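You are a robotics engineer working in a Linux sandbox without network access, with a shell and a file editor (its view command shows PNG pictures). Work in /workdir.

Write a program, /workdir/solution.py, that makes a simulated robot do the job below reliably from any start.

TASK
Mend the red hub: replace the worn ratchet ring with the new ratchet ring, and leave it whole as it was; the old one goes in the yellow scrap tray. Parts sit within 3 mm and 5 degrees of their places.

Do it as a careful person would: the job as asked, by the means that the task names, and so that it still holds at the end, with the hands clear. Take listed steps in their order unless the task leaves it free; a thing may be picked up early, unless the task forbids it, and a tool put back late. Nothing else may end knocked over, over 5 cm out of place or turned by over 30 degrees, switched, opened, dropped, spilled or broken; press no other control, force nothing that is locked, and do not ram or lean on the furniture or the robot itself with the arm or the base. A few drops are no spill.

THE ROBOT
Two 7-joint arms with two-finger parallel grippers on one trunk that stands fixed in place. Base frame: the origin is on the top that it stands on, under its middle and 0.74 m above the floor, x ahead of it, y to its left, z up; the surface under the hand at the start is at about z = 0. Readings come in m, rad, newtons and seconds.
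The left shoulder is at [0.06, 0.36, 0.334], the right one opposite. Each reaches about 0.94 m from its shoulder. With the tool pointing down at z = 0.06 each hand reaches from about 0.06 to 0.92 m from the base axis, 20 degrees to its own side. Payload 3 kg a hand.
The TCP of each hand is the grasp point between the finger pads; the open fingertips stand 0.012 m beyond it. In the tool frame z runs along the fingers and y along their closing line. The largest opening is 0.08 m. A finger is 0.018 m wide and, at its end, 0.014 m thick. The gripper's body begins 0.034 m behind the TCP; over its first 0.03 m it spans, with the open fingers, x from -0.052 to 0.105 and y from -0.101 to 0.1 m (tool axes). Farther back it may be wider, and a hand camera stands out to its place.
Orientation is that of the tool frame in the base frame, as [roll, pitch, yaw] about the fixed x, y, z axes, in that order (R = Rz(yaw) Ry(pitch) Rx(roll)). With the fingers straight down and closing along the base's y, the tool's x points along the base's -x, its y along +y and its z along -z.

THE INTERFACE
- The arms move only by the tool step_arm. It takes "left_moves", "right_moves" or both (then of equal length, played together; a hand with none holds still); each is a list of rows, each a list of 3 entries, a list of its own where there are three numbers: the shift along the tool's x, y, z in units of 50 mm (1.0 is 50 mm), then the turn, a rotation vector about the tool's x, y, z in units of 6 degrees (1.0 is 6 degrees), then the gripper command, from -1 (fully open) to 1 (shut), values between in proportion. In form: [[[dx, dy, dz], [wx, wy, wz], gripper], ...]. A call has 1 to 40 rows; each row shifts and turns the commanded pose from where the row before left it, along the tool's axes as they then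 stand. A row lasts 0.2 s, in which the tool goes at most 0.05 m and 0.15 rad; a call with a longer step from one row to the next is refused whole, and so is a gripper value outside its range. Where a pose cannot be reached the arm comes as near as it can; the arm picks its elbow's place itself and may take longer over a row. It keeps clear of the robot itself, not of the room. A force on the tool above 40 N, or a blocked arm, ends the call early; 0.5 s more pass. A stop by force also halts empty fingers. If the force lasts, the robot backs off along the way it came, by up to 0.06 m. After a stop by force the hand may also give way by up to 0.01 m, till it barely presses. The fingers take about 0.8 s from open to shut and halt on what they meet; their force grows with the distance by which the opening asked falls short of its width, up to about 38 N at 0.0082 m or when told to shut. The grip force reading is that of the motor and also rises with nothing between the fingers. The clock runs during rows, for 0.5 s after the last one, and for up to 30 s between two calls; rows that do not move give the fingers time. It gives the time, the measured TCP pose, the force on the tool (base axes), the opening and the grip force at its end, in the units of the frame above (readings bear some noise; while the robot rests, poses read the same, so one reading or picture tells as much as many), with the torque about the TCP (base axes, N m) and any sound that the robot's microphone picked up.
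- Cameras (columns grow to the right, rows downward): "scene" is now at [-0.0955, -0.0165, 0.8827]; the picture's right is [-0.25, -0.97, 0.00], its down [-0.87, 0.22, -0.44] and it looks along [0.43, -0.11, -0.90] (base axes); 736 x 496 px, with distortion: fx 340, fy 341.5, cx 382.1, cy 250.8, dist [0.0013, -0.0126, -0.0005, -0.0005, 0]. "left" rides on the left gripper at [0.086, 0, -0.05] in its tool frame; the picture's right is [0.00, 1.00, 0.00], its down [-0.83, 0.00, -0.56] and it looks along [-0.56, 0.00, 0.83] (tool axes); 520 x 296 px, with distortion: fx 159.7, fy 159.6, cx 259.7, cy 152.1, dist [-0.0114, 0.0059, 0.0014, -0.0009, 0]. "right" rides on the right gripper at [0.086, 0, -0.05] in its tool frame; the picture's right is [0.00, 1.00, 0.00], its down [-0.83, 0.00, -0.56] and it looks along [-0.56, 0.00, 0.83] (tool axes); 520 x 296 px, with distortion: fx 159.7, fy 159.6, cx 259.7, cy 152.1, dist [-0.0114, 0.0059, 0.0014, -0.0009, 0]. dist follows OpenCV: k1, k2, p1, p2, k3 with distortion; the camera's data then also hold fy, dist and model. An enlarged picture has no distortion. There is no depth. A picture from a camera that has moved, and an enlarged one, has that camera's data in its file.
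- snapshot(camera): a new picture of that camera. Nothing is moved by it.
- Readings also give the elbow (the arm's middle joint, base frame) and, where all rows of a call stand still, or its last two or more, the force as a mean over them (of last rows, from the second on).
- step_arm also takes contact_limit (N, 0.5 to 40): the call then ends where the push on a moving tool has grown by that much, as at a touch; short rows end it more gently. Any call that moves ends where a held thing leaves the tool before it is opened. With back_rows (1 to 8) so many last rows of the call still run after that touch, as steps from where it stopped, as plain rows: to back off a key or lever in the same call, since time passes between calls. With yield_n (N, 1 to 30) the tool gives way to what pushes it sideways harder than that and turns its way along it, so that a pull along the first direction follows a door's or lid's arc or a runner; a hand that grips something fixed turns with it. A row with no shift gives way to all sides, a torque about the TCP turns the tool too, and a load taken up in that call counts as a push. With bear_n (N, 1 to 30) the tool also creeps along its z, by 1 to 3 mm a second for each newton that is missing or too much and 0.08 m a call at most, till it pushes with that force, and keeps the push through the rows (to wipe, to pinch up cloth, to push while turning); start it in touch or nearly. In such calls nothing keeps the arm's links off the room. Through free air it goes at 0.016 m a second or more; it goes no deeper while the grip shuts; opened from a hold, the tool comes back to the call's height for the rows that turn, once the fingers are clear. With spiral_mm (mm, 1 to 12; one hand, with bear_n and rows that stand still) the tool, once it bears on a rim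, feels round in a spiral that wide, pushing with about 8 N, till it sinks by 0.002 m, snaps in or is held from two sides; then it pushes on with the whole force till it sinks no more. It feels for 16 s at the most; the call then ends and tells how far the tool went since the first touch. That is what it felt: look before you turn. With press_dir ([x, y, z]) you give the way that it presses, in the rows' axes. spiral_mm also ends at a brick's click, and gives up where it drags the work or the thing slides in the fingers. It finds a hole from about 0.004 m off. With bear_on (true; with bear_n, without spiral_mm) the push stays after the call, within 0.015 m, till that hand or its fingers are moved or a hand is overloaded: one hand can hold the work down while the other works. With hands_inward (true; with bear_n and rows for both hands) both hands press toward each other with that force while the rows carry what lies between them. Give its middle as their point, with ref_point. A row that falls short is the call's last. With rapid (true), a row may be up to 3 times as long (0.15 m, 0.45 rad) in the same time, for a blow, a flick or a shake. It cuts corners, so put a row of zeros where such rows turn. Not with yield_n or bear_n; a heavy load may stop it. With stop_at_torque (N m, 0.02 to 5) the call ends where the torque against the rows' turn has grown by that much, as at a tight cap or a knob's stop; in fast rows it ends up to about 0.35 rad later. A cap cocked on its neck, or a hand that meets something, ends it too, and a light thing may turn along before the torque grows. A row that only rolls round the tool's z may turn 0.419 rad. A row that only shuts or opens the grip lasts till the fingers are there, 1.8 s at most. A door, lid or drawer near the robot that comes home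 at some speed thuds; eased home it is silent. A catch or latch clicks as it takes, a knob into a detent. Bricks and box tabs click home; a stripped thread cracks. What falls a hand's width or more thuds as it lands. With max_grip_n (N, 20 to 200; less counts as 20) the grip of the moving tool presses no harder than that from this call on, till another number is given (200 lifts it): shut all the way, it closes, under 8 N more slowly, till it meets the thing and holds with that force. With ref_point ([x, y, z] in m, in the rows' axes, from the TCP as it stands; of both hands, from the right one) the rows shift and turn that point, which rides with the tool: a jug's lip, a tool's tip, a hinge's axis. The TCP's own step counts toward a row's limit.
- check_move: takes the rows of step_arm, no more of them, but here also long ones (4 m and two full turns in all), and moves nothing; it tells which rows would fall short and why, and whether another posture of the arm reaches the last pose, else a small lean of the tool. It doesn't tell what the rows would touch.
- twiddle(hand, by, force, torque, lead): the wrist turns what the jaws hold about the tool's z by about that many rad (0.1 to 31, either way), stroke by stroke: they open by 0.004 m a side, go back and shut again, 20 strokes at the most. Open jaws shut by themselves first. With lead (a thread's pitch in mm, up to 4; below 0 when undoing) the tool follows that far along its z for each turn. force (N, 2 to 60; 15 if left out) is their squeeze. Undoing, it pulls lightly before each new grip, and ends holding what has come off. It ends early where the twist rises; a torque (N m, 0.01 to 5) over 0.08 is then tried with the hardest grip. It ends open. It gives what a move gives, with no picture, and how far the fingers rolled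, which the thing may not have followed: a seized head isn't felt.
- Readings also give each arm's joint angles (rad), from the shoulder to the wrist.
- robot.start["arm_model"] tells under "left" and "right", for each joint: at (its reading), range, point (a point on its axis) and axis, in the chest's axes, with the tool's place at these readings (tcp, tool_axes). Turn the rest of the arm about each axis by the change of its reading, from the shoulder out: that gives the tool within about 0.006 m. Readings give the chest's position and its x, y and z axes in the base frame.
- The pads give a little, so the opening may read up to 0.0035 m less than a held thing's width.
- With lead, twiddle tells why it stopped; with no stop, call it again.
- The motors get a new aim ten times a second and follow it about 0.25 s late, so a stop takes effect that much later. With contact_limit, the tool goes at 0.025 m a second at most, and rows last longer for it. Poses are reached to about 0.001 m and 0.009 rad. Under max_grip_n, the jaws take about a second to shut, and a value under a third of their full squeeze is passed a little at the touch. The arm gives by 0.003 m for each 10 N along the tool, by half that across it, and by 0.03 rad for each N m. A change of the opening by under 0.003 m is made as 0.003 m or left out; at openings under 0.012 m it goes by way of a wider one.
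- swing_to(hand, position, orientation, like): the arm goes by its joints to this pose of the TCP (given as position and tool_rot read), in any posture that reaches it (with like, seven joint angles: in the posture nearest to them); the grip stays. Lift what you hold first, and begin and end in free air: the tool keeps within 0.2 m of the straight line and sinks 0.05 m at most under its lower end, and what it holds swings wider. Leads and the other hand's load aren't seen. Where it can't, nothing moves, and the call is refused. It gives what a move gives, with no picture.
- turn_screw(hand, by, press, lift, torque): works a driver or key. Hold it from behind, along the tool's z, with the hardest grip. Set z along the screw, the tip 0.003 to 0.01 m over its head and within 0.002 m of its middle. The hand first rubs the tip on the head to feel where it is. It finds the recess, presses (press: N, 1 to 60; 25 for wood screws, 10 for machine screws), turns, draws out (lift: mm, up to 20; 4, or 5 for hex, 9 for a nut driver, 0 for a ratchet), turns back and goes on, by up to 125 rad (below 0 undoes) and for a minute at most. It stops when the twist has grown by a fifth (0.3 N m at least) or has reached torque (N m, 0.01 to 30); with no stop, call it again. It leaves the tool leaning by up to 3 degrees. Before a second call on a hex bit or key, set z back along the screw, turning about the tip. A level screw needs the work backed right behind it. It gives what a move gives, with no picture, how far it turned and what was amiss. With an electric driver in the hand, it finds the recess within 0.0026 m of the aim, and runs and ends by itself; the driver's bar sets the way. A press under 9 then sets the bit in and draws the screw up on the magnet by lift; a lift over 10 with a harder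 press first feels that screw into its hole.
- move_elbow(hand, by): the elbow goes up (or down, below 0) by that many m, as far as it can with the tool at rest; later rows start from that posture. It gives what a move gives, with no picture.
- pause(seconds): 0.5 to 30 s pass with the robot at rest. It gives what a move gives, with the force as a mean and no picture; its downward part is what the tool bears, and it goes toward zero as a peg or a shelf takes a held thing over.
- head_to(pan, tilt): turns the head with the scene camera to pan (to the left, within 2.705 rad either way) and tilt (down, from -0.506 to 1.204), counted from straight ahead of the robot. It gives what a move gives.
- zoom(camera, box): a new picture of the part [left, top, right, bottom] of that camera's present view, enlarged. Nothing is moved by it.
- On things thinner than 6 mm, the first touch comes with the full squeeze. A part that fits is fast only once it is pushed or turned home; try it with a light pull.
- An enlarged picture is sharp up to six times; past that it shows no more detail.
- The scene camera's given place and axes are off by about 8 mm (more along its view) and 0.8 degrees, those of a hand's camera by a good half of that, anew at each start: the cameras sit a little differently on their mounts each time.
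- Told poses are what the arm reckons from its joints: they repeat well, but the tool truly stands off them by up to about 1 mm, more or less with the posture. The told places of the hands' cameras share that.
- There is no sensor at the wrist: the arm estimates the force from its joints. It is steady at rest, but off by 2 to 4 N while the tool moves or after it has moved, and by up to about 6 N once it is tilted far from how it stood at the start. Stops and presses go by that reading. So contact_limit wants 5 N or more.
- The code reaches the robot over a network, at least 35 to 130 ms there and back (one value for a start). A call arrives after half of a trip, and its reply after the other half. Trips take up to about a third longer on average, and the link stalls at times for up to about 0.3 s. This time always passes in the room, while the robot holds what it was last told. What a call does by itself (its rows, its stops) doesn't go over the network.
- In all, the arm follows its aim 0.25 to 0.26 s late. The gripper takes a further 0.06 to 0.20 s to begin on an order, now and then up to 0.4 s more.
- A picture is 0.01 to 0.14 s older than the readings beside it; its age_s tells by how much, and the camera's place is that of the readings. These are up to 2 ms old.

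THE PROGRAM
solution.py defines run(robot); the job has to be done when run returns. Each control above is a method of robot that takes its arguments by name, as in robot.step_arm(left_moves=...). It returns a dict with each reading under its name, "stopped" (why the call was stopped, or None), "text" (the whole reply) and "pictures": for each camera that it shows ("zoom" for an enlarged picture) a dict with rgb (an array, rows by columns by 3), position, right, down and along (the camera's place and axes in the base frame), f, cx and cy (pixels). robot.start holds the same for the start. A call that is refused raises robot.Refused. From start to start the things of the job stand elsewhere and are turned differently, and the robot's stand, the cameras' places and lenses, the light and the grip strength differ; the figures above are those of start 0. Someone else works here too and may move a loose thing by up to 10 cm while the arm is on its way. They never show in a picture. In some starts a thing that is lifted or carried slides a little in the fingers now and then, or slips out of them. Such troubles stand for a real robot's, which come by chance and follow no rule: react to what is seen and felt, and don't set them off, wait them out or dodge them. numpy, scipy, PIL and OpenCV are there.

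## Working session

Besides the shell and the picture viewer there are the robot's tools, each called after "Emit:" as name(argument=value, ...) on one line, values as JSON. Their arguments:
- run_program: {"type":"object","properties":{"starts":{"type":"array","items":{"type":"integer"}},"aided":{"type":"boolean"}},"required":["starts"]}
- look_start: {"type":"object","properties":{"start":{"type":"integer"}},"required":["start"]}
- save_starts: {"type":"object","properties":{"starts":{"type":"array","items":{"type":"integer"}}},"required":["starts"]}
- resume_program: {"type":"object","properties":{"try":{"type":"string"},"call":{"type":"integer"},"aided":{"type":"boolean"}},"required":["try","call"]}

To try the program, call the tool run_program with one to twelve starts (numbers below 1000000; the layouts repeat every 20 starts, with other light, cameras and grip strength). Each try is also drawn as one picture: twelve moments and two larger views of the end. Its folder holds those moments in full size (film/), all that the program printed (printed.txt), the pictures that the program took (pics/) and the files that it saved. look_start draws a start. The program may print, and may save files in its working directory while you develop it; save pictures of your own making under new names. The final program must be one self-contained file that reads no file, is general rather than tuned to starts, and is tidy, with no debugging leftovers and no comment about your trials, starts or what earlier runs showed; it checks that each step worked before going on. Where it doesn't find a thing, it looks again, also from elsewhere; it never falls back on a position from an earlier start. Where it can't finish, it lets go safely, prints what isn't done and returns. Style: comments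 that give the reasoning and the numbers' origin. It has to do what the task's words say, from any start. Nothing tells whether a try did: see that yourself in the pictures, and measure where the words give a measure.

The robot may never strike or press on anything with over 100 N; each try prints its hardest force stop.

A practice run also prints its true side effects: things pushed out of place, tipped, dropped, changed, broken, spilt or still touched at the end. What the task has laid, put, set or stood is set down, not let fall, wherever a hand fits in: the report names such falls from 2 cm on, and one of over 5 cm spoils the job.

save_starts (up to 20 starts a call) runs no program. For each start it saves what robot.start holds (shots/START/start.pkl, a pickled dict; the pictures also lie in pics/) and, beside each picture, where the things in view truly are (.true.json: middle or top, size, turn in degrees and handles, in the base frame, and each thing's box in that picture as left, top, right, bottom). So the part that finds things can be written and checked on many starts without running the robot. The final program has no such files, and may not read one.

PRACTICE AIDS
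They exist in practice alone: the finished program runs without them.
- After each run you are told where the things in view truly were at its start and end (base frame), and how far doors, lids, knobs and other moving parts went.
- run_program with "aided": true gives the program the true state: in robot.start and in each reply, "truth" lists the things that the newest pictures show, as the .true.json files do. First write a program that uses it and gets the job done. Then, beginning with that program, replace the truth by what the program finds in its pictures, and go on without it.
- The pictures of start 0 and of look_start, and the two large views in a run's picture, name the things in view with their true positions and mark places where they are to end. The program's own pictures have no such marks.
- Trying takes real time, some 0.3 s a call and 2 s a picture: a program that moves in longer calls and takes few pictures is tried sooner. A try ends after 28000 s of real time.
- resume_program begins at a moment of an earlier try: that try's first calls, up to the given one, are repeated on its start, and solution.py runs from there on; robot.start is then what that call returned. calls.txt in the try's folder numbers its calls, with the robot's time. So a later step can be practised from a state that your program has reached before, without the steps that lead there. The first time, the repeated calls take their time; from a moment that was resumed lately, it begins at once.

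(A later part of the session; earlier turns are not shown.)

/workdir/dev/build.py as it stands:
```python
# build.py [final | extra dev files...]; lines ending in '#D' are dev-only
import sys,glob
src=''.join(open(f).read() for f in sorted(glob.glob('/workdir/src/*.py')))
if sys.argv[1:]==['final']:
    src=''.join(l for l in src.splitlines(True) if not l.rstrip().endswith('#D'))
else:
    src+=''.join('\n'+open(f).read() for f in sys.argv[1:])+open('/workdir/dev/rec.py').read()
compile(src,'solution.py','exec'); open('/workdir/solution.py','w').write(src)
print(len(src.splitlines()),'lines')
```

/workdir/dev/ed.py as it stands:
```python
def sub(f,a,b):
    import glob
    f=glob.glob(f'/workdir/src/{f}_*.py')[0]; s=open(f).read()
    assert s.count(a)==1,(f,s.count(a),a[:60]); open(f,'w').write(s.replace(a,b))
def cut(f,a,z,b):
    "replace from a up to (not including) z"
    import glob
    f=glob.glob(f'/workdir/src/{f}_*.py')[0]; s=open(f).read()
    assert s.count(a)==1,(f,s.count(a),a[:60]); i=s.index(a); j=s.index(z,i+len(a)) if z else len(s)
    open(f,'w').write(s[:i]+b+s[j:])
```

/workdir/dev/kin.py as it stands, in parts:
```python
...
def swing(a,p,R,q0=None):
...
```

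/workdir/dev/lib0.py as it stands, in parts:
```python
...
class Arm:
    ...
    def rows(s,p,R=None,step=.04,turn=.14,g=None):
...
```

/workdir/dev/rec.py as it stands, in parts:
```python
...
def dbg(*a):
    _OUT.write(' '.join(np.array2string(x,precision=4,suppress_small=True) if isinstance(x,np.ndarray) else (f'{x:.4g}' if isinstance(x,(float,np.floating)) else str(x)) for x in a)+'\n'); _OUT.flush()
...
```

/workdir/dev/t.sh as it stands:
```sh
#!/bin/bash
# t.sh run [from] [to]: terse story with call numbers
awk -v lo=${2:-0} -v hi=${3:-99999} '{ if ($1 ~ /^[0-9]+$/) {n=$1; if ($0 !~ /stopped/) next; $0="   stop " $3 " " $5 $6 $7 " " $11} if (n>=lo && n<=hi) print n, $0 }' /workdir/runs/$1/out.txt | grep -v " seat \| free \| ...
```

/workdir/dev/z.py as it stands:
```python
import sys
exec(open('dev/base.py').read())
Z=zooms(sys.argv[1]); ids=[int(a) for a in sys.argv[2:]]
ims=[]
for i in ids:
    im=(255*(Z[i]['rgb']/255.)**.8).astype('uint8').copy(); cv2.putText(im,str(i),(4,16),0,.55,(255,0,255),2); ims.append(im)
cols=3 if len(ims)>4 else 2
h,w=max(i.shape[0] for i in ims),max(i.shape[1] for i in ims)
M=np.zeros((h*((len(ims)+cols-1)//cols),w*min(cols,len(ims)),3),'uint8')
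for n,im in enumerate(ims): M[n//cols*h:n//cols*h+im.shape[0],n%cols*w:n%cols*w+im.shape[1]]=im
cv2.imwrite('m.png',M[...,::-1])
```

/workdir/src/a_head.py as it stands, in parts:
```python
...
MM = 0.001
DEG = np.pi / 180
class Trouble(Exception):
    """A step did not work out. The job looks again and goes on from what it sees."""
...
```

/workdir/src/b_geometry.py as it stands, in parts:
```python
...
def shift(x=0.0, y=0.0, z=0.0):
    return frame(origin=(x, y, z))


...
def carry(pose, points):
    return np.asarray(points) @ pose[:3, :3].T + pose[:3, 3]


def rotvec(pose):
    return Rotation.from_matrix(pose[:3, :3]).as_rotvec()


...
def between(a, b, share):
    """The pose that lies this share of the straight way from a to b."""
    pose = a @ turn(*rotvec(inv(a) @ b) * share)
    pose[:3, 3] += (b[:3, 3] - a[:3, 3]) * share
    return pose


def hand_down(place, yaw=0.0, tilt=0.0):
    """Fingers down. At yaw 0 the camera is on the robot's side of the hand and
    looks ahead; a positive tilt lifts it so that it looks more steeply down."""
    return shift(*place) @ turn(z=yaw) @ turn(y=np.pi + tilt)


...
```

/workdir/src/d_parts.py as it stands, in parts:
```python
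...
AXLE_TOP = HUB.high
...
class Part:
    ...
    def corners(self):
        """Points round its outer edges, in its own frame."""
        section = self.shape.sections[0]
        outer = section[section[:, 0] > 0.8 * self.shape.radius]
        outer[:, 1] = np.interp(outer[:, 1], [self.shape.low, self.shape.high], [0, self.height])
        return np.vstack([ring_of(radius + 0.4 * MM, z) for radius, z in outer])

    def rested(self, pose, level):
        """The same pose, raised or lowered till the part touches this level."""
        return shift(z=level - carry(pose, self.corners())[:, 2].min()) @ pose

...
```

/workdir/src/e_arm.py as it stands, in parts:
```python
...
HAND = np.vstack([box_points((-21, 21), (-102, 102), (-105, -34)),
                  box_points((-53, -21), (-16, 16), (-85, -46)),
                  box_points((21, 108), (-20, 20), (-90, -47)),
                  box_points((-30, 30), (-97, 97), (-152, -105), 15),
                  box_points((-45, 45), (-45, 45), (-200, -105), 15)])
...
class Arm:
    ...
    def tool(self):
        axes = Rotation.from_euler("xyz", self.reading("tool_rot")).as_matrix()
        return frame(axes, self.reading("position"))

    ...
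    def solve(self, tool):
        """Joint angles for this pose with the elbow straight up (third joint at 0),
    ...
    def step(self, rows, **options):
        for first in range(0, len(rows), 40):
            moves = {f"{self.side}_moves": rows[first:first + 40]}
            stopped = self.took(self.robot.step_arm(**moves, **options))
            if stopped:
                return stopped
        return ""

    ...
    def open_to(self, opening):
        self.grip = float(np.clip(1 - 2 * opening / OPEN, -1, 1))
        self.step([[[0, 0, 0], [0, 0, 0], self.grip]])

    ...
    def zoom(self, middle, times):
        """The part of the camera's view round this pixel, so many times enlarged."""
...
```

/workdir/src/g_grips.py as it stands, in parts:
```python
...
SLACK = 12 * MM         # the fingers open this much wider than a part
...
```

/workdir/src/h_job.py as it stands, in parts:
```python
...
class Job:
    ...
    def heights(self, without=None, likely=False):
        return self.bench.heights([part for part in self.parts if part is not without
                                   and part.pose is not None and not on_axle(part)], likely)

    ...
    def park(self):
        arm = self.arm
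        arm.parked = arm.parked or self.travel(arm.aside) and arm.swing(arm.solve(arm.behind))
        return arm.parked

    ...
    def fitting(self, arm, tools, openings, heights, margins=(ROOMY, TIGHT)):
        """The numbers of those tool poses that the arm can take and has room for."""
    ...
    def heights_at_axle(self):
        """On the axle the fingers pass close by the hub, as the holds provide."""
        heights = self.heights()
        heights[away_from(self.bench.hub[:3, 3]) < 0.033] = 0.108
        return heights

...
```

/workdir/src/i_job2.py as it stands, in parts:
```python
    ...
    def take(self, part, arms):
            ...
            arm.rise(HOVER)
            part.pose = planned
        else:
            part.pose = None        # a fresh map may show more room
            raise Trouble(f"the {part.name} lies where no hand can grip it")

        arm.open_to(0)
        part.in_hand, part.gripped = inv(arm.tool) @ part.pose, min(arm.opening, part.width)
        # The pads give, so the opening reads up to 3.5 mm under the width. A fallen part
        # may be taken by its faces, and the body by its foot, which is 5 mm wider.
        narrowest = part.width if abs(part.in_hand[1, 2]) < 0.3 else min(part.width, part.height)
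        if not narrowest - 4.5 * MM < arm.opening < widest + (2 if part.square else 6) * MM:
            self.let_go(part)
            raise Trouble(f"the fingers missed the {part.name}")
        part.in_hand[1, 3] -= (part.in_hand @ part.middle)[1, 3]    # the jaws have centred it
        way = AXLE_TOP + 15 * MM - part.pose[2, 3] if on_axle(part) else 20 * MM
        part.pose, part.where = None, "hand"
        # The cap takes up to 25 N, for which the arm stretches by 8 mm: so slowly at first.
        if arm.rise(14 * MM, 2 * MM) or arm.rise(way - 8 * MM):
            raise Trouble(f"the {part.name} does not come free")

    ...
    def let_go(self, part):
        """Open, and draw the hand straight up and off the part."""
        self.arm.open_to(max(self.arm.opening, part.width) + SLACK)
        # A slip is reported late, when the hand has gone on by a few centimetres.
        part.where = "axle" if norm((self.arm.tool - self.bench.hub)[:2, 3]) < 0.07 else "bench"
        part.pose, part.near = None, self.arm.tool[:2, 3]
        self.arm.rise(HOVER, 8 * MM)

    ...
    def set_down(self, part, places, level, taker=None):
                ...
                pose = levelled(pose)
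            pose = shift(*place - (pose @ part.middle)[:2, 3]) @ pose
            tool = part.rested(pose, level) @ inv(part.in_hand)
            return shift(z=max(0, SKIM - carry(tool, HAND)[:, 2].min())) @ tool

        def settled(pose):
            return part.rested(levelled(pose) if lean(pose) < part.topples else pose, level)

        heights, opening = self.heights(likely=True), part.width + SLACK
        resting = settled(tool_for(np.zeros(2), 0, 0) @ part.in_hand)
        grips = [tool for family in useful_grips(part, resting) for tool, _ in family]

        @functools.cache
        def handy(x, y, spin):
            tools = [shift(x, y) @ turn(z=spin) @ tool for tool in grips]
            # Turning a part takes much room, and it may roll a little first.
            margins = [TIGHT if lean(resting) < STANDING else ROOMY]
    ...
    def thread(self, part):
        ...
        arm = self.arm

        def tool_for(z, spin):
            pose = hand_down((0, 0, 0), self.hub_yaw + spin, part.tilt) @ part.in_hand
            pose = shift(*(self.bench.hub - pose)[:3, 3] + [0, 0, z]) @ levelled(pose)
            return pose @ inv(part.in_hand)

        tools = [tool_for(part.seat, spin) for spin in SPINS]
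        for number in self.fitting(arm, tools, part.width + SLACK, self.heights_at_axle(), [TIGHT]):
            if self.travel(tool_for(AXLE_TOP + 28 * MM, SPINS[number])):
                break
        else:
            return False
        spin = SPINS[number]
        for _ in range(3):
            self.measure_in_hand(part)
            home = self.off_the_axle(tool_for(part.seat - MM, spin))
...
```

Emit:
run_program(starts=[116,117,118,119,120,121,122,123], aided=true)

```text
start 116: the program ran to its end; ended at 1499 s after 1000 calls; force stops 0; side effects: none; picture: runs/026_start116/film.png
truly, at the start (base frame, m): new ratchet ring middle [0.19, -0.135, 0.005], turned -43.0 degrees; black freehub body middle [0.31, -0.165, 0.14], turned -90.0 degrees; axle end cap middle [0.31, -0.165, 0.168], turned -90.0 degrees; scrap top [0.42, -0.31, 0.004], turned -90.0 degrees; sprocket cluster middle [0.33, -0.556, 0.072], turned 90.0 degrees; twenty-one-tooth sprocket middle [0.332, -0.475, 0.054], turned 180.0 degrees; hub service leaflet middle [0.609, -0.199, 0.133], turned -88.0 degrees; seventeen-tooth sprocket middle [0.331, -0.435, 0.046], turned 180.0 degrees; fifteen-tooth sprocket middle [0.33, -0.514, 0.042], turned -90.0 degrees; bike computer middle [0.49, 0.09, 0.009], turned -90.0 degrees; nineteen-tooth sprocket middle [0.332, -0.595, 0.05], turned 180.0 degrees; short silver riser middle [0.38, 0.09, 0.005], turned -90.0 degrees
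truly, at the end (base frame, m): new ratchet ring middle [0.31, -0.165, 0.124], turned -42.0 degrees; ratchet spring middle [0.311, -0.165, 0.132], turned -79.0 degrees; black freehub body middle [0.482, 0.013, 0.019], turned -157.0 degrees; axle end cap middle [0.325, -0.018, 0.008], turned -43.0 degrees; worn ratchet ring middle [0.418, -0.325, 0.009], turned -114.0 degrees; scrap top [0.418, -0.31, 0.004], turned -90.0 degrees
the part slipped out of the fingers
looking for the freehub body
the part slipped out of the fingers
looking for the worn ring
the worn ring is no longer where it was
looking for the worn ring
the part slipped out of the fingers
looking for the freehub body
the freehub body is no longer where it was
looking for the freehub body
the fingers missed the freehub body
looking for the freehub body
the freehub body is no longer where it was
looking for the freehub body
the fingers missed the freehub body
looking for the freehub body
the fingers missed the freehub body
looking for the freehub body
the fingers missed the freehub body
looking for the freehub body
the freehub body is no longer where it was
looking for the freehub body
the fingers missed the freehub body
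the job has stopped: the freehub body did not get to the hub
Not done: the freehub body has to go on the hub.
Not done: the end cap has to go on the hub.
Not done: the end cap has to be pressed home.

start 117: the program ran to its end; ended at 1255 s after 785 calls; force stops 0; side effects: none; picture: runs/026_start117/film.png
truly, at the start (base frame, m): new ratchet ring middle [0.205, -0.152, 0.005], turned 124.0 degrees; black freehub body middle [0.31, -0.265, 0.14], turned -90.0 degrees; axle end cap middle [0.31, -0.265, 0.168], turned -90.0 degrees; scrap top [0.42, -0.41, 0.004], turned -90.0 degrees; seventeen-tooth sprocket middle [0.331, -0.535, 0.046], turned 180.0 degrees; bike computer middle [0.49, -0.01, 0.009], turned -90.0 degrees; twenty-one-tooth sprocket middle [0.332, -0.575, 0.054], turned 180.0 degrees; hub service leaflet middle [0.618, -0.316, 0.133], turned -91.0 degrees; short silver riser middle [0.38, -0.01, 0.005], turned -90.0 degrees; yellow scrap tray middle [0.42, -0.41, 0.015], turned -90.0 degrees; sprocket cluster middle [0.33, -0.656, 0.072], turned 90.0 degrees; fifteen-tooth sprocket middle [0.33, -0.615, 0.042], turned -90.0 degrees; grey arm pad middle [0.39, 0.077, 0.011], turned -90.0 degrees; tall red riser middle [0.26, -0.01, 0.01], turned -90.0 degrees; sprocket holder middle [0.33, -0.615, 0.019], turned -90.0 degrees; nineteen-tooth sprocket middle [0.331, -0.695, 0.05], turned 180.0 degrees
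truly, at the end (base frame, m): black freehub body middle [0.31, -0.265, 0.14], turned -90.0 degrees; axle end cap middle [0.31, -0.265, 0.168], turned -171.0 degrees; worn ratchet ring middle [0.417, -0.42, 0.009], turned 171.0 degrees; scrap top [0.42, -0.41, 0.004], turned -90.0 degrees
the part slipped out of the fingers
looking for the spring
the part slipped out of the fingers
looking for the worn ring
the worn ring is no longer where it was
looking for the worn ring
the part slipped out of the fingers
looking for the end cap
The hub is mended, and the worn ring lies in the scrap tray.

start 118: the program ran to its end; ended at 1425 s after 926 calls; force stops 0; side effects: none; picture: runs/026_start118/film.png
truly, at the start (base frame, m): new ratchet ring middle [0.142, 0.15, 0.005], turned 126.0 degrees; black freehub body middle [0.31, 0.035, 0.14], turned -90.0 degrees; axle end cap middle [0.31, 0.035, 0.168], turned -90.0 degrees; scrap top [0.42, -0.11, 0.004], turned -90.0 degrees; hub service leaflet middle [0.604, -0.002, 0.133], turned -94.0 degrees
truly, at the end (base frame, m): black freehub body middle [0.31, 0.035, 0.14], turned -153.0 degrees; axle end cap middle [0.31, 0.035, 0.168], turned -113.0 degrees; worn ratchet ring middle [0.417, -0.108, 0.009], turned -90.0 degrees; scrap top [0.42, -0.11, 0.004], turned -90.0 degrees
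the part slipped out of the fingers
looking for the end cap
the part slipped out of the fingers
looking for the freehub body
the part slipped out of the fingers
looking for the new ring
the part slipped out of the fingers
looking for the spring
The hub is mended, and the worn ring lies in the scrap tray.

start 119: the program ran to its end; ended at 885 s after 575 calls; force stops 0; side effects: none; picture: runs/026_start119/film.png
truly, at the start (base frame, m): new ratchet ring middle [0.264, 0.143, 0.005], turned -145.0 degrees; black freehub body middle [0.26, -0.015, 0.14], turned -90.0 degrees; axle end cap middle [0.26, -0.015, 0.168], turned -90.0 degrees; scrap top [0.37, -0.16, 0.004], turned -90.0 degrees; hub service leaflet middle [0.574, -0.018, 0.133], turned -89.0 degrees; bike computer middle [0.44, 0.24, 0.009], turned -90.0 degrees
truly, at the end (base frame, m): new ratchet ring middle [0.264, 0.143, 0.005], turned -145.0 degrees; ratchet spring middle [0.26, -0.015, 0.132], turned -90.0 degrees; black freehub body middle [0.58, 0.493, 0.022], turned 71.0 degrees; axle end cap middle [0.388, 0.01, 0.008], turned -120.0 degrees; worn ratchet ring middle [0.26, -0.015, 0.124], turned -90.0 degrees; scrap top [0.37, -0.16, 0.004], turned -90.0 degrees
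the part slipped out of the fingers
looking for the freehub body
the freehub body was not found
looking for the freehub body
the freehub body was not found
looking for the freehub body
the freehub body was not found
looking for the freehub body
the freehub body was not found
looking for the freehub body
the freehub body was not found
the job has stopped: the freehub body did not get to the bench
Not done: the worn ring has to go in the tray.
Not done: the new ring has to go on the hub.
Not done: the spring has to go on the hub.
Not done: the freehub body has to go on the hub.
Not done: the end cap has to go on the hub.
Not done: the end cap has to be pressed home.

start 120: the program ran to its end; ended at 743 s after 545 calls; force stops 0; side effects: none; picture: runs/026_start120/film.png
truly, at the start (base frame, m): new ratchet ring middle [0.217, -0.186, 0.005], turned -24.0 degrees; black freehub body middle [0.31, -0.165, 0.14], turned -90.0 degrees; axle end cap middle [0.31, -0.165, 0.168], turned -90.0 degrees; scrap top [0.42, -0.31, 0.004], turned -90.0 degrees; hub service leaflet middle [0.611, -0.221, 0.133], turned -85.0 degrees; sprocket cluster middle [0.33, -0.556, 0.072], turned 90.0 degrees; bike computer middle [0.49, 0.09, 0.009], turned -90.0 degrees; twenty-one-tooth sprocket middle [0.332, -0.475, 0.054], turned 180.0 degrees; seventeen-tooth sprocket middle [0.331, -0.435, 0.046], turned 180.0 degrees; short silver riser middle [0.38, 0.09, 0.005], turned -90.0 degrees; fifteen-tooth sprocket middle [0.33, -0.515, 0.042], turned -90.0 degrees; nineteen-tooth sprocket middle [0.332, -0.595, 0.05], turned 180.0 degrees; grey arm pad middle [0.39, 0.177, 0.011], turned -90.0 degrees; sprocket holder middle [0.33, -0.515, 0.019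], turned -90.0 degrees; tall red riser middle [0.26, 0.09, 0.01], turned -90.0 degrees; yellow scrap tray middle [0.42, -0.31, 0.015], turned -90.0 degrees
truly, at the end (base frame, m): black freehub body middle [0.31, -0.165, 0.14], turned -91.0 degrees; axle end cap middle [0.31, -0.165, 0.168], turned -70.0 degrees; worn ratchet ring middle [0.417, -0.312, 0.009], turned -90.0 degrees; scrap top [0.42, -0.31, 0.004], turned -90.0 degrees
the part slipped out of the fingers
looking for the spring
the part slipped out of the fingers
looking for the end cap
The hub is mended, and the worn ring lies in the scrap tray.

start 121: the program ran to its end; ended at 596 s after 429 calls; force stops 0; side effects: none; picture: runs/026_start121/film.png
truly, at the start (base frame, m): new ratchet ring middle [0.362, -0.123, 0.005], turned 10.0 degrees; black freehub body middle [0.26, -0.215, 0.14], turned -90.0 degrees; axle end cap middle [0.26, -0.215, 0.168], turned -90.0 degrees; scrap top [0.37, -0.36, 0.004], turned -90.0 degrees; twenty-one-tooth sprocket middle [0.282, -0.525, 0.054], turned 180.0 degrees; seventeen-tooth sprocket middle [0.281, -0.485, 0.046], turned 180.0 degrees; sprocket cluster middle [0.28, -0.606, 0.072], turned 90.0 degrees; fifteen-tooth sprocket middle [0.28, -0.564, 0.042], turned -90.0 degrees; nineteen-tooth sprocket middle [0.282, -0.645, 0.05], turned 180.0 degrees; sprocket holder middle [0.28, -0.565, 0.019], turned -90.0 degrees; yellow scrap tray middle [0.37, -0.36, 0.015], turned -90.0 degrees; hub service leaflet middle [0.564, -0.238, 0.133], turned -98.0 degrees; bike computer middle [0.44, 0.04, 0.009], turned -90.0 degrees
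truly, at the end (base frame, m): new ratchet ring middle [0.26, -0.215, 0.124], turned 10.0 degrees; black freehub body middle [0.26, -0.215, 0.14], turned -90.0 degrees; axle end cap middle [0.26, -0.215, 0.168], turned 120.0 degrees; worn ratchet ring middle [0.369, -0.36, 0.009], turned -90.0 degrees; scrap top [0.37, -0.36, 0.004], turned -90.0 degrees; yellow scrap tray middle [0.37, -0.36, 0.015], turned -90.0 degrees; seventeen-tooth sprocket middle [0.281, -0.485, 0.046], turned 180.0 degrees; twenty-one-tooth sprocket middle [0.282, -0.525, 0.054], turned 180.0 degrees; hub service leaflet middle [0.564, -0.238, 0.133], turned -98.0 degrees; fifteen-tooth sprocket middle [0.28, -0.564, 0.042], turned -90.0 degrees; sprocket holder middle [0.28, -0.565, 0.019], turned -90.0 degrees; sprocket cluster middle [0.28, -0.606, 0.072], turned 90.0 degrees; short silver riser middle [0.33, 0.04, 0.005], turned -90.0 degrees; bike computer middle [0.44, 0.04, 0.009], turned -90.0 degrees; tall red riser middle [0.21, 0.04, 0.01], turned -90.0 degrees; cassette leaflet middle [0.584, -0.755, 0.133], turned -90.0 degrees
the part slipped out of the fingers
looking for the end cap
the part slipped out of the fingers
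looking for the spring
The hub is mended, and the worn ring lies in the scrap tray.

start 122: the program ran to its end; ended at 870 s after 739 calls; force stops 0; side effects: none; picture: runs/026_start122/film.png
truly, at the start (base frame, m): new ratchet ring middle [0.433, 0.129, 0.005], turned -129.0 degrees; black freehub body middle [0.31, 0.035, 0.14], turned -90.0 degrees; axle end cap middle [0.31, 0.035, 0.168], turned -90.0 degrees; scrap top [0.42, -0.11, 0.004], turned -90.0 degrees; hub service leaflet middle [0.625, -0.04, 0.133], turned -91.0 degrees; cassette leaflet middle [0.634, -0.505, 0.133], turned -90.0 degrees; bike computer middle [0.49, 0.29, 0.009], turned -90.0 degrees; sprocket cluster middle [0.33, -0.356, 0.072], turned 90.0 degrees; twenty-one-tooth sprocket middle [0.332, -0.275, 0.054], turned 180.0 degrees; short silver riser middle [0.38, 0.29, 0.005], turned -90.0 degrees; seventeen-tooth sprocket middle [0.331, -0.235, 0.046], turned 180.0 degrees; grey arm pad middle [0.39, 0.377, 0.011], turned -90.0 degrees; fifteen-tooth sprocket middle [0.33, -0.314, 0.042], turned -90.0 degrees; nineteen-tooth sprocket middle [0.332, -0.395, 0.05], turned 180.0 degrees; yellow scrap tray middle [0.42, -0.11, 0.015], turned -90.0 degrees; sprocket holder middle [0.33, -0.315, 0.019], turned -90.0 degrees
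truly, at the end (base frame, m): new ratchet ring middle [0.309, 0.035, 0.124], turned -71.0 degrees; ratchet spring middle [0.011, -0.26, 0.004], turned -125.0 degrees; black freehub body middle [0.258, -0.286, 0.023], turned -55.0 degrees; axle end cap middle [0.313, -0.016, 0.018], turned -75.0 degrees; worn ratchet ring middle [0.417, -0.108, 0.009], turned -90.0 degrees; scrap top [0.42, -0.11, 0.004], turned -90.0 degrees
the part slipped out of the fingers
looking for the end cap
the part slipped out of the fingers
looking for the freehub body
the part slipped out of the fingers
looking for the spring
the part slipped out of the fingers
looking for the new ring
the spring lies where no hand can grip it
looking for the spring
the spring lies where no hand can grip it
looking for the spring
the spring lies where no hand can grip it
looking for the spring
the spring lies where no hand can grip it
looking for the spring
the spring lies where no hand can grip it
the job has stopped: the spring did not get to the hub
Not done: the spring has to go on the hub.
Not done: the freehub body has to go on the hub.
Not done: the end cap has to go on the hub.
Not done: the end cap has to be pressed home.

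start 123: the program ran to its end; ended at 927 s after 609 calls; force stops 0; side effects: none; picture: runs/026_start123/film.png
truly, at the start (base frame, m): new ratchet ring middle [0.218, -0.089, 0.005], turned -163.0 degrees; black freehub body middle [0.31, -0.215, 0.14], turned -90.0 degrees; axle end cap middle [0.31, -0.215, 0.168], turned -90.0 degrees; scrap top [0.42, -0.36, 0.004], turned -90.0 degrees; sprocket cluster middle [0.33, -0.606, 0.072], turned 90.0 degrees; twenty-one-tooth sprocket middle [0.332, -0.525, 0.054], turned 180.0 degrees; fifteen-tooth sprocket middle [0.33, -0.564, 0.042], turned -90.0 degrees; nineteen-tooth sprocket middle [0.332, -0.645, 0.05], turned 180.0 degrees; seventeen-tooth sprocket middle [0.331, -0.485, 0.046], turned 180.0 degrees; sprocket holder middle [0.33, -0.565, 0.019], turned -90.0 degrees; bike computer middle [0.49, 0.04, 0.009], turned -90.0 degrees; hub service leaflet middle [0.636, -0.233, 0.133], turned -91.0 degrees; short silver riser middle [0.38, 0.04, 0.005], turned -90.0 degrees; grey arm pad middle [0.39, 0.127, 0.011], turned -90.0 degrees; yellow scrap tray middle [0.42, -0.36, 0.015], turned -90.0 degrees; cassette leaflet middle [0.634, -0.755, 0.133], turned -90.0 degrees
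truly, at the end (base frame, m): black freehub body middle [0.31, -0.215, 0.14], turned 100.0 degrees; axle end cap middle [0.31, -0.215, 0.168], turned -46.0 degrees; worn ratchet ring middle [0.416, -0.332, 0.009], turned 30.0 degrees; scrap top [0.42, -0.363, 0.004], turned -90.0 degrees
the part slipped out of the fingers
looking for the freehub body
the part slipped out of the fingers
looking for the spring
the part slipped out of the fingers
looking for the new ring
The hub is mended, and the worn ring lies in the scrap tray.
```

```bash
cd /workdir && ls -la runs/026*/log.pkl | awk '{print $5,$9}'; W=120 dev/t.sh 026_start116 480 2000 | grep -v "teeth\|likely\|File\|Not done" | head -60; grep -B3 "fingers missed" runs/026_start116/out.txt | cut -c1-100 | head -8
```

```text
149855422 runs/026_start116/log.pkl
76290144 runs/026_start117/log.pkl
97429778 runs/026_start118/log.pkl
87723896 runs/026_start119/log.pkl
59719852 runs/026_start120/log.pkl
51130109 runs/026_start121/log.pkl
120341691 runs/026_start122/log.pkl
68638453 runs/026_start123/log.pkl
497 thread spring [0.273 0.031 1.467]
502 grip body left [0.466 0.039 0.017] [0. 0.]
522 down body left [0.209 -0.096 0.015] [0. 0.]
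525 ## DROP body [0.208 -0.096 0.320]
570 ## RIGHT identify body [0.3 -0.4 2.6] lean 94 true [0.491, -0.118, 0.019] 94
570 grip body left [0.485 -0.118 0.024] [15. -15.]
582 ## MISSED check body ([0.491, -0.118, 0.019], 94)
582 ## the body is no longer where it was
623 ## RIGHT identify body [0.6 -0.4 2.6] lean 94 true [0.491, -0.118, 0.019] 94
623 grip body left [0.489 -0.118 0.024] [15. -15.]
635 ## MISSED check body ([0.491, -0.118, 0.019], 94)
641 ## the fingers missed the body
682 ## RIGHT identify body [0. -0.3 2.6] lean 94 true [0.493, -0.092, 0.019] 94
682 grip body left [0.487 -0.092 0.024] [28. -28.]
694 ## MISSED check body ([0.493, -0.092, 0.019], 94)
694 ## the body is no longer where it was
735 ## RIGHT identify body [-0.2 -0.2 1.5] lean 94 true [0.493, -0.092, 0.019] 94
735 grip body left [0.486 -0.092 0.022] [45. 45.]
754 ## the fingers missed the body
795 ## RIGHT identify body [-0.3 -0.7 1.7] lean 94 true [0.49, -0.066, 0.019] 94
795 grip body left [0.484 -0.066 0.022] [45. 45.]
814 ## the fingers missed the body
855 ## RIGHT identify body [0. -0.3 1.5] lean 93 true [0.487, -0.041, 0.019] 94
855 grip body left [0.480 -0.041 0.022] [55. 55.]
875 ## the fingers missed the body
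917 ## RIGHT identify body [-0.2 -1. 1.6] lean 92 true [0.485, -0.015, 0.019] 94
917 grip body left [0.477 -0.016 0.023 ] [55. 55.]
930 ## MISSED check body ([0.485, -0.015, 0.019], 94)
930 ## the body is no longer where it was
972 ## WRONG identify body [0.1 -1.1 3. ] lean 93 true [0.485, -0.015, 0.019] 94
972 grip body left [0.481 -0.016 0.025 ] [0. 0.]
985 ## MISSED check body ([0.485, -0.015, 0.019], 94)
991 ## the fingers missed the body
991 ## the job has stopped: the body did not get to the hub
991 Traceback (most recent call last):
991 yield
991 job.mend()
991 ~~~~~~~~^^
991 self.bring(part, "hub")
991 ~~~~~~~~~~^^^^^^^^^^^^^
991 raise Stuck(f"the {part.name} did not get to the {goal}")
991 <run_path>.Stuck: the body did not get to the hub
991 
1000 ## cpu 240.3 calls 1001
  639 step_ l 943 [0.49, -0.1185, 0.0238] [-1.5, -0.5, -2.0] 0.0275 [0.91, 0.73, -0.08] 
  640 step_ l 944.2 [0.49, -0.1185, 0.0248] [-1.0, -0.5, -1.8] 0.0473 [0.91, 0.73, -0.07] 
  641 step_ l 945.9 [0.49, -0.1185, 0.0686] [1.1, -2.5, -2.3] 0.0473 [0.9, 0.63, -0.05] 
## the fingers missed the freehub body
--
  752 step_ l 1120 [0.4868, -0.0931, 0.0233] [2.3, -0.1, -2.8] 0.0279 [0.92, 0.7, -0.04] 
  753 step_ l 1120 [0.4868, -0.0931, 0.0233] [2.4, 0.1, -2.7] 0.0469 [0.92, 0.7, -0.04] 
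  754 step_ l 1122 [0.4871, -0.0929, 0.0678] [1.7, -0.1, -1.4] 0.0469 [0.91, 0.59, -0.04] 
```

```bash
cd /workdir && python3 dev/z.py 026_start116 623 635 694 $(awk '$2=="zoom" && $1>740 && $1<754 {print $1}' runs/026_start116/out.txt | tail -1); sed -n '/^  635 /,/^  640 /p' runs/026_start116/out.txt | cut -c1-120;  sed -n '/^  512 /,/^  522 /p' runs/026_start116/out.txt | cut -c1-120
```

```text
  635 zoom
   shows freehub body 0.2848 0.5924 [ 0.4911 -0.0999  0.023 ] 94.19
## MISSED check freehub body ([0.491, -0.118, 0.019], 94)
  636 step_ l 939.1 [0.49, -0.1189, 0.0365] [0.0, 0.2, -2.7] 0.0585 [0.91, 0.7, -0.07] 
  637 step_ l 940.7 [0.4901, -0.118, 0.028] [-0.8, -1.1, -1.1] 0.0585 [0.91, 0.72, -0.08] 
  638 step_ l 941.7 [0.49, -0.1185, 0.0239] [-1.5, -0.5, -2.0] 0.0585 [0.91, 0.73, -0.08] 
  639 step_ l 943 [0.49, -0.1185, 0.0238] [-1.5, -0.5, -2.0] 0.0275 [0.91, 0.73, -0.08] 
  640 step_ l 944.2 [0.49, -0.1185, 0.0248] [-1.0, -0.5, -1.8] 0.0473 [0.91, 0.73, -0.07] 
  512 step_ l 736.2 [0.4667, 0.0388, 0.0941] [-0.2, -0.6, -1.7] 0.0476 [0.74, 0.34, -0.06] 
  513 step_ l 738.8 [0.4667, 0.0391, 0.0744] [-1.0, -1.2, -0.2] 0.0476 [0.73, 0.38, -0.06] 
  514 step_ l 740.1 [0.4666, 0.0393, 0.067] [0.5, -1.1, 0.4] 0.0476 [0.73, 0.4, -0.05] 
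  515 step_ l 741.3 [0.4663, 0.0389, 0.0626] [1.1, -2.2, -0.5] 0.0476 [0.76, 0.42, -0.08] 
  516 zoom
   shows freehub body 0.5816 0.9539 [0.466  0.0434 0.0398] 179.5
  517 step_ l 745.3 [0.4666, 0.039, 0.0298] [0.5, -1.3, -1.4] 0.0476 [0.74, 0.5, -0.06] 
  518 step_ l 746.9 [0.4659, 0.0398, 0.0226] [0.2, -3.2, -0.7] 0.0476 [0.74, 0.52, -0.06] 
  519 step_ l 748 [0.4661, 0.0392, 0.017] [-0.2, -2.4, -0.7] 0.0476 [0.74, 0.54, -0.06] 
  520 step_ l 749.2 [0.4661, 0.0391, 0.0172] [-0.1, -2.4, -0.6] 0.0347 [0.74, 0.54, -0.06] 
  521 step_ l 751.2 [0.4661, 0.0392, 0.0315] [-0.9, -2.0, -1.8] 0.0347 [0.74, 0.5, -0.06] 
  522 step_ l 752.3 [0.4659, 0.0392, 0.0437] [1.1, -2.3, -2.5] 0.0347 [0.74, 0.46, -0.06] 
```

View /workdir/m.png

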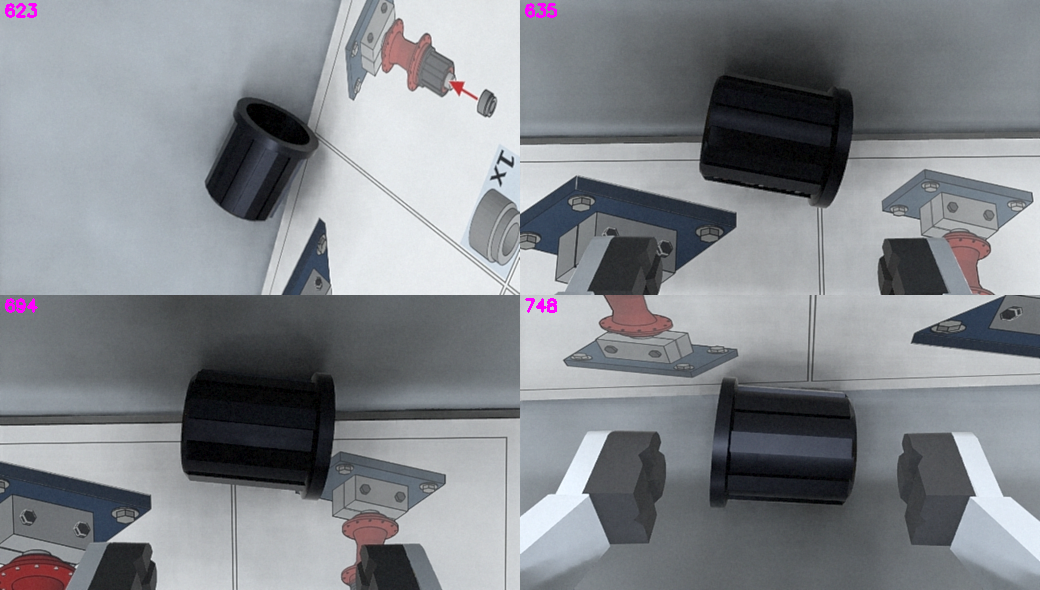

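```bash
cd /workdir && python3 - <<'E'
exec(open('dev/ed.py').read())
cut('i','''        # The pads give, so the opening reads''','''        way = AXLE_TOP + 15''','''        # The pads give, so the opening reads up to 3.5 mm under the width. A fallen part may
        # be taken by its faces. The body's foot is 5 mm wider, and a finger fits in its hollow.
        endways = part.in_hand[1, 2]
        narrowest = part.width if abs(endways) < 0.3 else min(0.8 * part.width, part.height)
        if not narrowest - 4.5 * MM < arm.opening < widest + (2 if part.square else 6) * MM:
            self.let_go(part)
            raise Trouble(f"the fingers missed the {part.name}")
        sunk = max(part.height - arm.opening, 0) * round(endways)
        part.in_hand[1, 3] -= (part.in_hand @ part.middle)[1, 3] + sunk / 2     # the jaws centre it
''')
sub('d','''    def rested(self''','''    def release(self):
        """The opening at which the fingers come away clear of the held part."""
        return 2 * abs(carry(self.in_hand, self.corners())[:, 1]).max() + 11 * MM

    def rested(self''')
sub('i','self.arm.open_to(max(self.arm.opening, part.width) + SLACK)','self.arm.open_to(max(self.arm.opening + SLACK, part.release()))')
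sub('i','self.heights(likely=True), part.width + SLACK','self.heights(likely=True), part.release()')
sub('i','self.fitting(arm, tools, part.width + SLACK, self.heights_at_axle()','self.fitting(arm, tools, part.release(), self.heights_at_axle()')
E
cat > dev/foot.py <<'E'
def _mend(self):
    for arm in self.arms:
        if arm.tool[0, 3] > 0.46:
            arm.step(arm.rows(shift(x=0.46 - arm.tool[0, 3]) @ arm.tool, 25 * MM))
    for self.arm in self.arms + self.arms[:1]: self.park()
    L,R=self.arms
    self.arm=R; R.swing(R.solve(R.aside)); R.swing(R.solve(hand_down(R.home))); R.open_to(.045)
    for where in ('behind','aside'):
        L.swing(L.solve(getattr(L,where)))
        for place in [(.088,.25,.018),(.011,.26,.018),(.14,.28,.018)]:
            for tilt in (0,15,-15,30,-28,45,55):
                out=''
                for yaw in range(-180,180,15):
                    t=hand_down(place,yaw*DEG,tilt*DEG); j=R.solve(t)
                    d=norm(carry(t,HAND)[:,:2]-L.shoulder[:2],axis=1).min()
                    if j is None or d<.07: continue
                    a=shift(.1,-.1,.2)@t; b=shift(z=.045)@t; rows=[]; cur=R.tool
                    for g in [between(cur,a,k/6) for k in range(1,7)]+[b,t]:
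                        s=inv(cur)@g; rows.append([(s[:3,3]/.05).tolist(),(rotvec(s)/(6*DEG)).tolist(),R.grip]); cur=g
                    tx=self.robot._r.check_move(right_moves=rows)['text']
                    out+=' %d:%.0f%s'%(yaw,d*1000,'+' if 'would fall short: row' not in tx else '-')
                    if 'would fall short: row' in tx: last=tx
                dbg(where,place[:2],tilt,out)
        dbg(last[:500])
    self.robot.head_to(pan=1.2,tilt=1.15); self.robot.zoom(camera='scene',box=[150,100,590,400])
Job.mend=_mend; Job.leave=lambda s:None; Job.unfinished=lambda s:[]
E
python3 dev/build.py dev/foot.py
```

```text
1977 lines
```

Emit:
run_program(starts=[109], aided=true)

```text
start 109: the program ran to its end; ended at 50 s after 103 calls; force stops 0; side effects: none; picture: runs/027_start109/film.png
truly, at the start (base frame, m): new ratchet ring middle [0.2, -0.145, 0.005], turned 51.0 degrees; black freehub body middle [0.31, -0.215, 0.14], turned -90.0 degrees; axle end cap middle [0.31, -0.215, 0.168], turned -90.0 degrees; scrap top [0.42, -0.36, 0.004], turned -90.0 degrees; sprocket cluster middle [0.33, -0.606, 0.072], turned 90.0 degrees; twenty-one-tooth sprocket middle [0.332, -0.525, 0.054], turned 180.0 degrees; fifteen-tooth sprocket middle [0.33, -0.564, 0.042], turned -90.0 degrees; seventeen-tooth sprocket middle [0.331, -0.485, 0.046], turned 180.0 degrees; nineteen-tooth sprocket middle [0.332, -0.645, 0.05], turned 180.0 degrees; sprocket holder middle [0.33, -0.565, 0.019], turned -90.0 degrees; bike computer middle [0.49, 0.04, 0.009], turned -90.0 degrees; cassette leaflet middle [0.634, -0.755, 0.133], turned -90.0 degrees; yellow scrap tray middle [0.42, -0.36, 0.015], turned -90.0 degrees; hub service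 leaflet middle [0.588, -0.293, 0.133], turned -91.0 degrees; short silver riser middle [0.38, 0.04, 0.005], turned -90.0 degrees
truly, at the end (base frame, m): new ratchet ring middle [0.2, -0.145, 0.005], turned 51.0 degrees; black freehub body middle [0.31, -0.215, 0.14], turned -90.0 degrees; axle end cap middle [0.31, -0.215, 0.168], turned -90.0 degrees; scrap top [0.42, -0.36, 0.004], turned -90.0 degrees; tall red riser middle [0.26, 0.04, 0.01], turned -90.0 degrees; short silver riser middle [0.38, 0.04, 0.005], turned -90.0 degrees
The hub is mended, and the worn ring lies in the scrap tray.
```

```bash
cd /workdir && python3 dev/build.py final; grep -v "^  *[0-9]" runs/027_start109/out.txt | cut -c1-420; python3 dev/z.py 027_start109 $(awk '$2=="zoom"{print $1}' runs/027_start109/out.txt)
```

```text
1902 lines
behind (0.088, 0.25) 0 
behind (0.088, 0.25) 15 
behind (0.088, 0.25) -15  75:72- 90:72-
behind (0.088, 0.25) 30 
behind (0.088, 0.25) -28  90:86- 135:84- 150:77-
behind (0.088, 0.25) 45  -120:70- -30:71-
behind (0.088, 0.25) 55  -135:74- -120:83- -75:90- -60:86- -45:83- -30:83- -15:71-
behind (0.011, 0.26) 0 
behind (0.011, 0.26) 15 
behind (0.011, 0.26) -15  30:70- 105:72-
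behind (0.011, 0.26) 30 
behind (0.011, 0.26) -28  90:82-
behind (0.011, 0.26) 45  -165:71- -60:71-
behind (0.011, 0.26) 55  -165:81- -150:81- -135:84- -120:88- -105:86- -60:78-
behind (0.14, 0.28) 0 
behind (0.14, 0.28) 15 
behind (0.14, 0.28) -15  135:74- 150:71- 165:71-
behind (0.14, 0.28) 30 
behind (0.14, 0.28) -28  -180:77- 135:88- 150:85- 165:83-
behind (0.14, 0.28) 45  0:70-
behind (0.14, 0.28) 55  -75:83- -60:86- -45:90- -30:86- -15:83- 0:82- 15:72-
right hand would fall short: row 7, 8 (row 7: the arm would meet the robot's body; short by 0.052 m and 0.0 rad; no clear posture reaches the last pose from here)
aside (0.088, 0.25) 0 
aside (0.088, 0.25) 15 
aside (0.088, 0.25) -15  75:72- 90:72-
aside (0.088, 0.25) 30 
aside (0.088, 0.25) -28  90:86- 135:84- 150:77-
aside (0.088, 0.25) 45  -120:70- -30:71-
aside (0.088, 0.25) 55  -135:74- -120:83- -75:90- -60:86- -45:83- -30:83- -15:71-
aside (0.011, 0.26) 0 
aside (0.011, 0.26) 15 
aside (0.011, 0.26) -15  30:70- 105:72-
aside (0.011, 0.26) 30 
aside (0.011, 0.26) -28  90:82-
aside (0.011, 0.26) 45  -165:71- -60:71-
aside (0.011, 0.26) 55  -165:81- -150:81- -135:84- -120:88- -105:86- -60:78-
aside (0.14, 0.28) 0 
aside (0.14, 0.28) 15 
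aside (0.14, 0.28) -15  135:74- 150:71- 165:71-
aside (0.14, 0.28) 30 
aside (0.14, 0.28) -28  -180:77- 135:88- 150:85- 165:83-
aside (0.14, 0.28) 45  0:70-
aside (0.14, 0.28) 55  -75:83- -60:86- -45:90- -30:86- -15:83- 0:82- 15:72-
right hand would fall short: row 7, 8 (row 7: the arm would meet the robot's body; short by 0.054 m and 0.0 rad; no clear posture reaches the last pose from here)
## The hub is mended, and the worn ring lies in the scrap tray.
## cpu 2.182 calls 24
```

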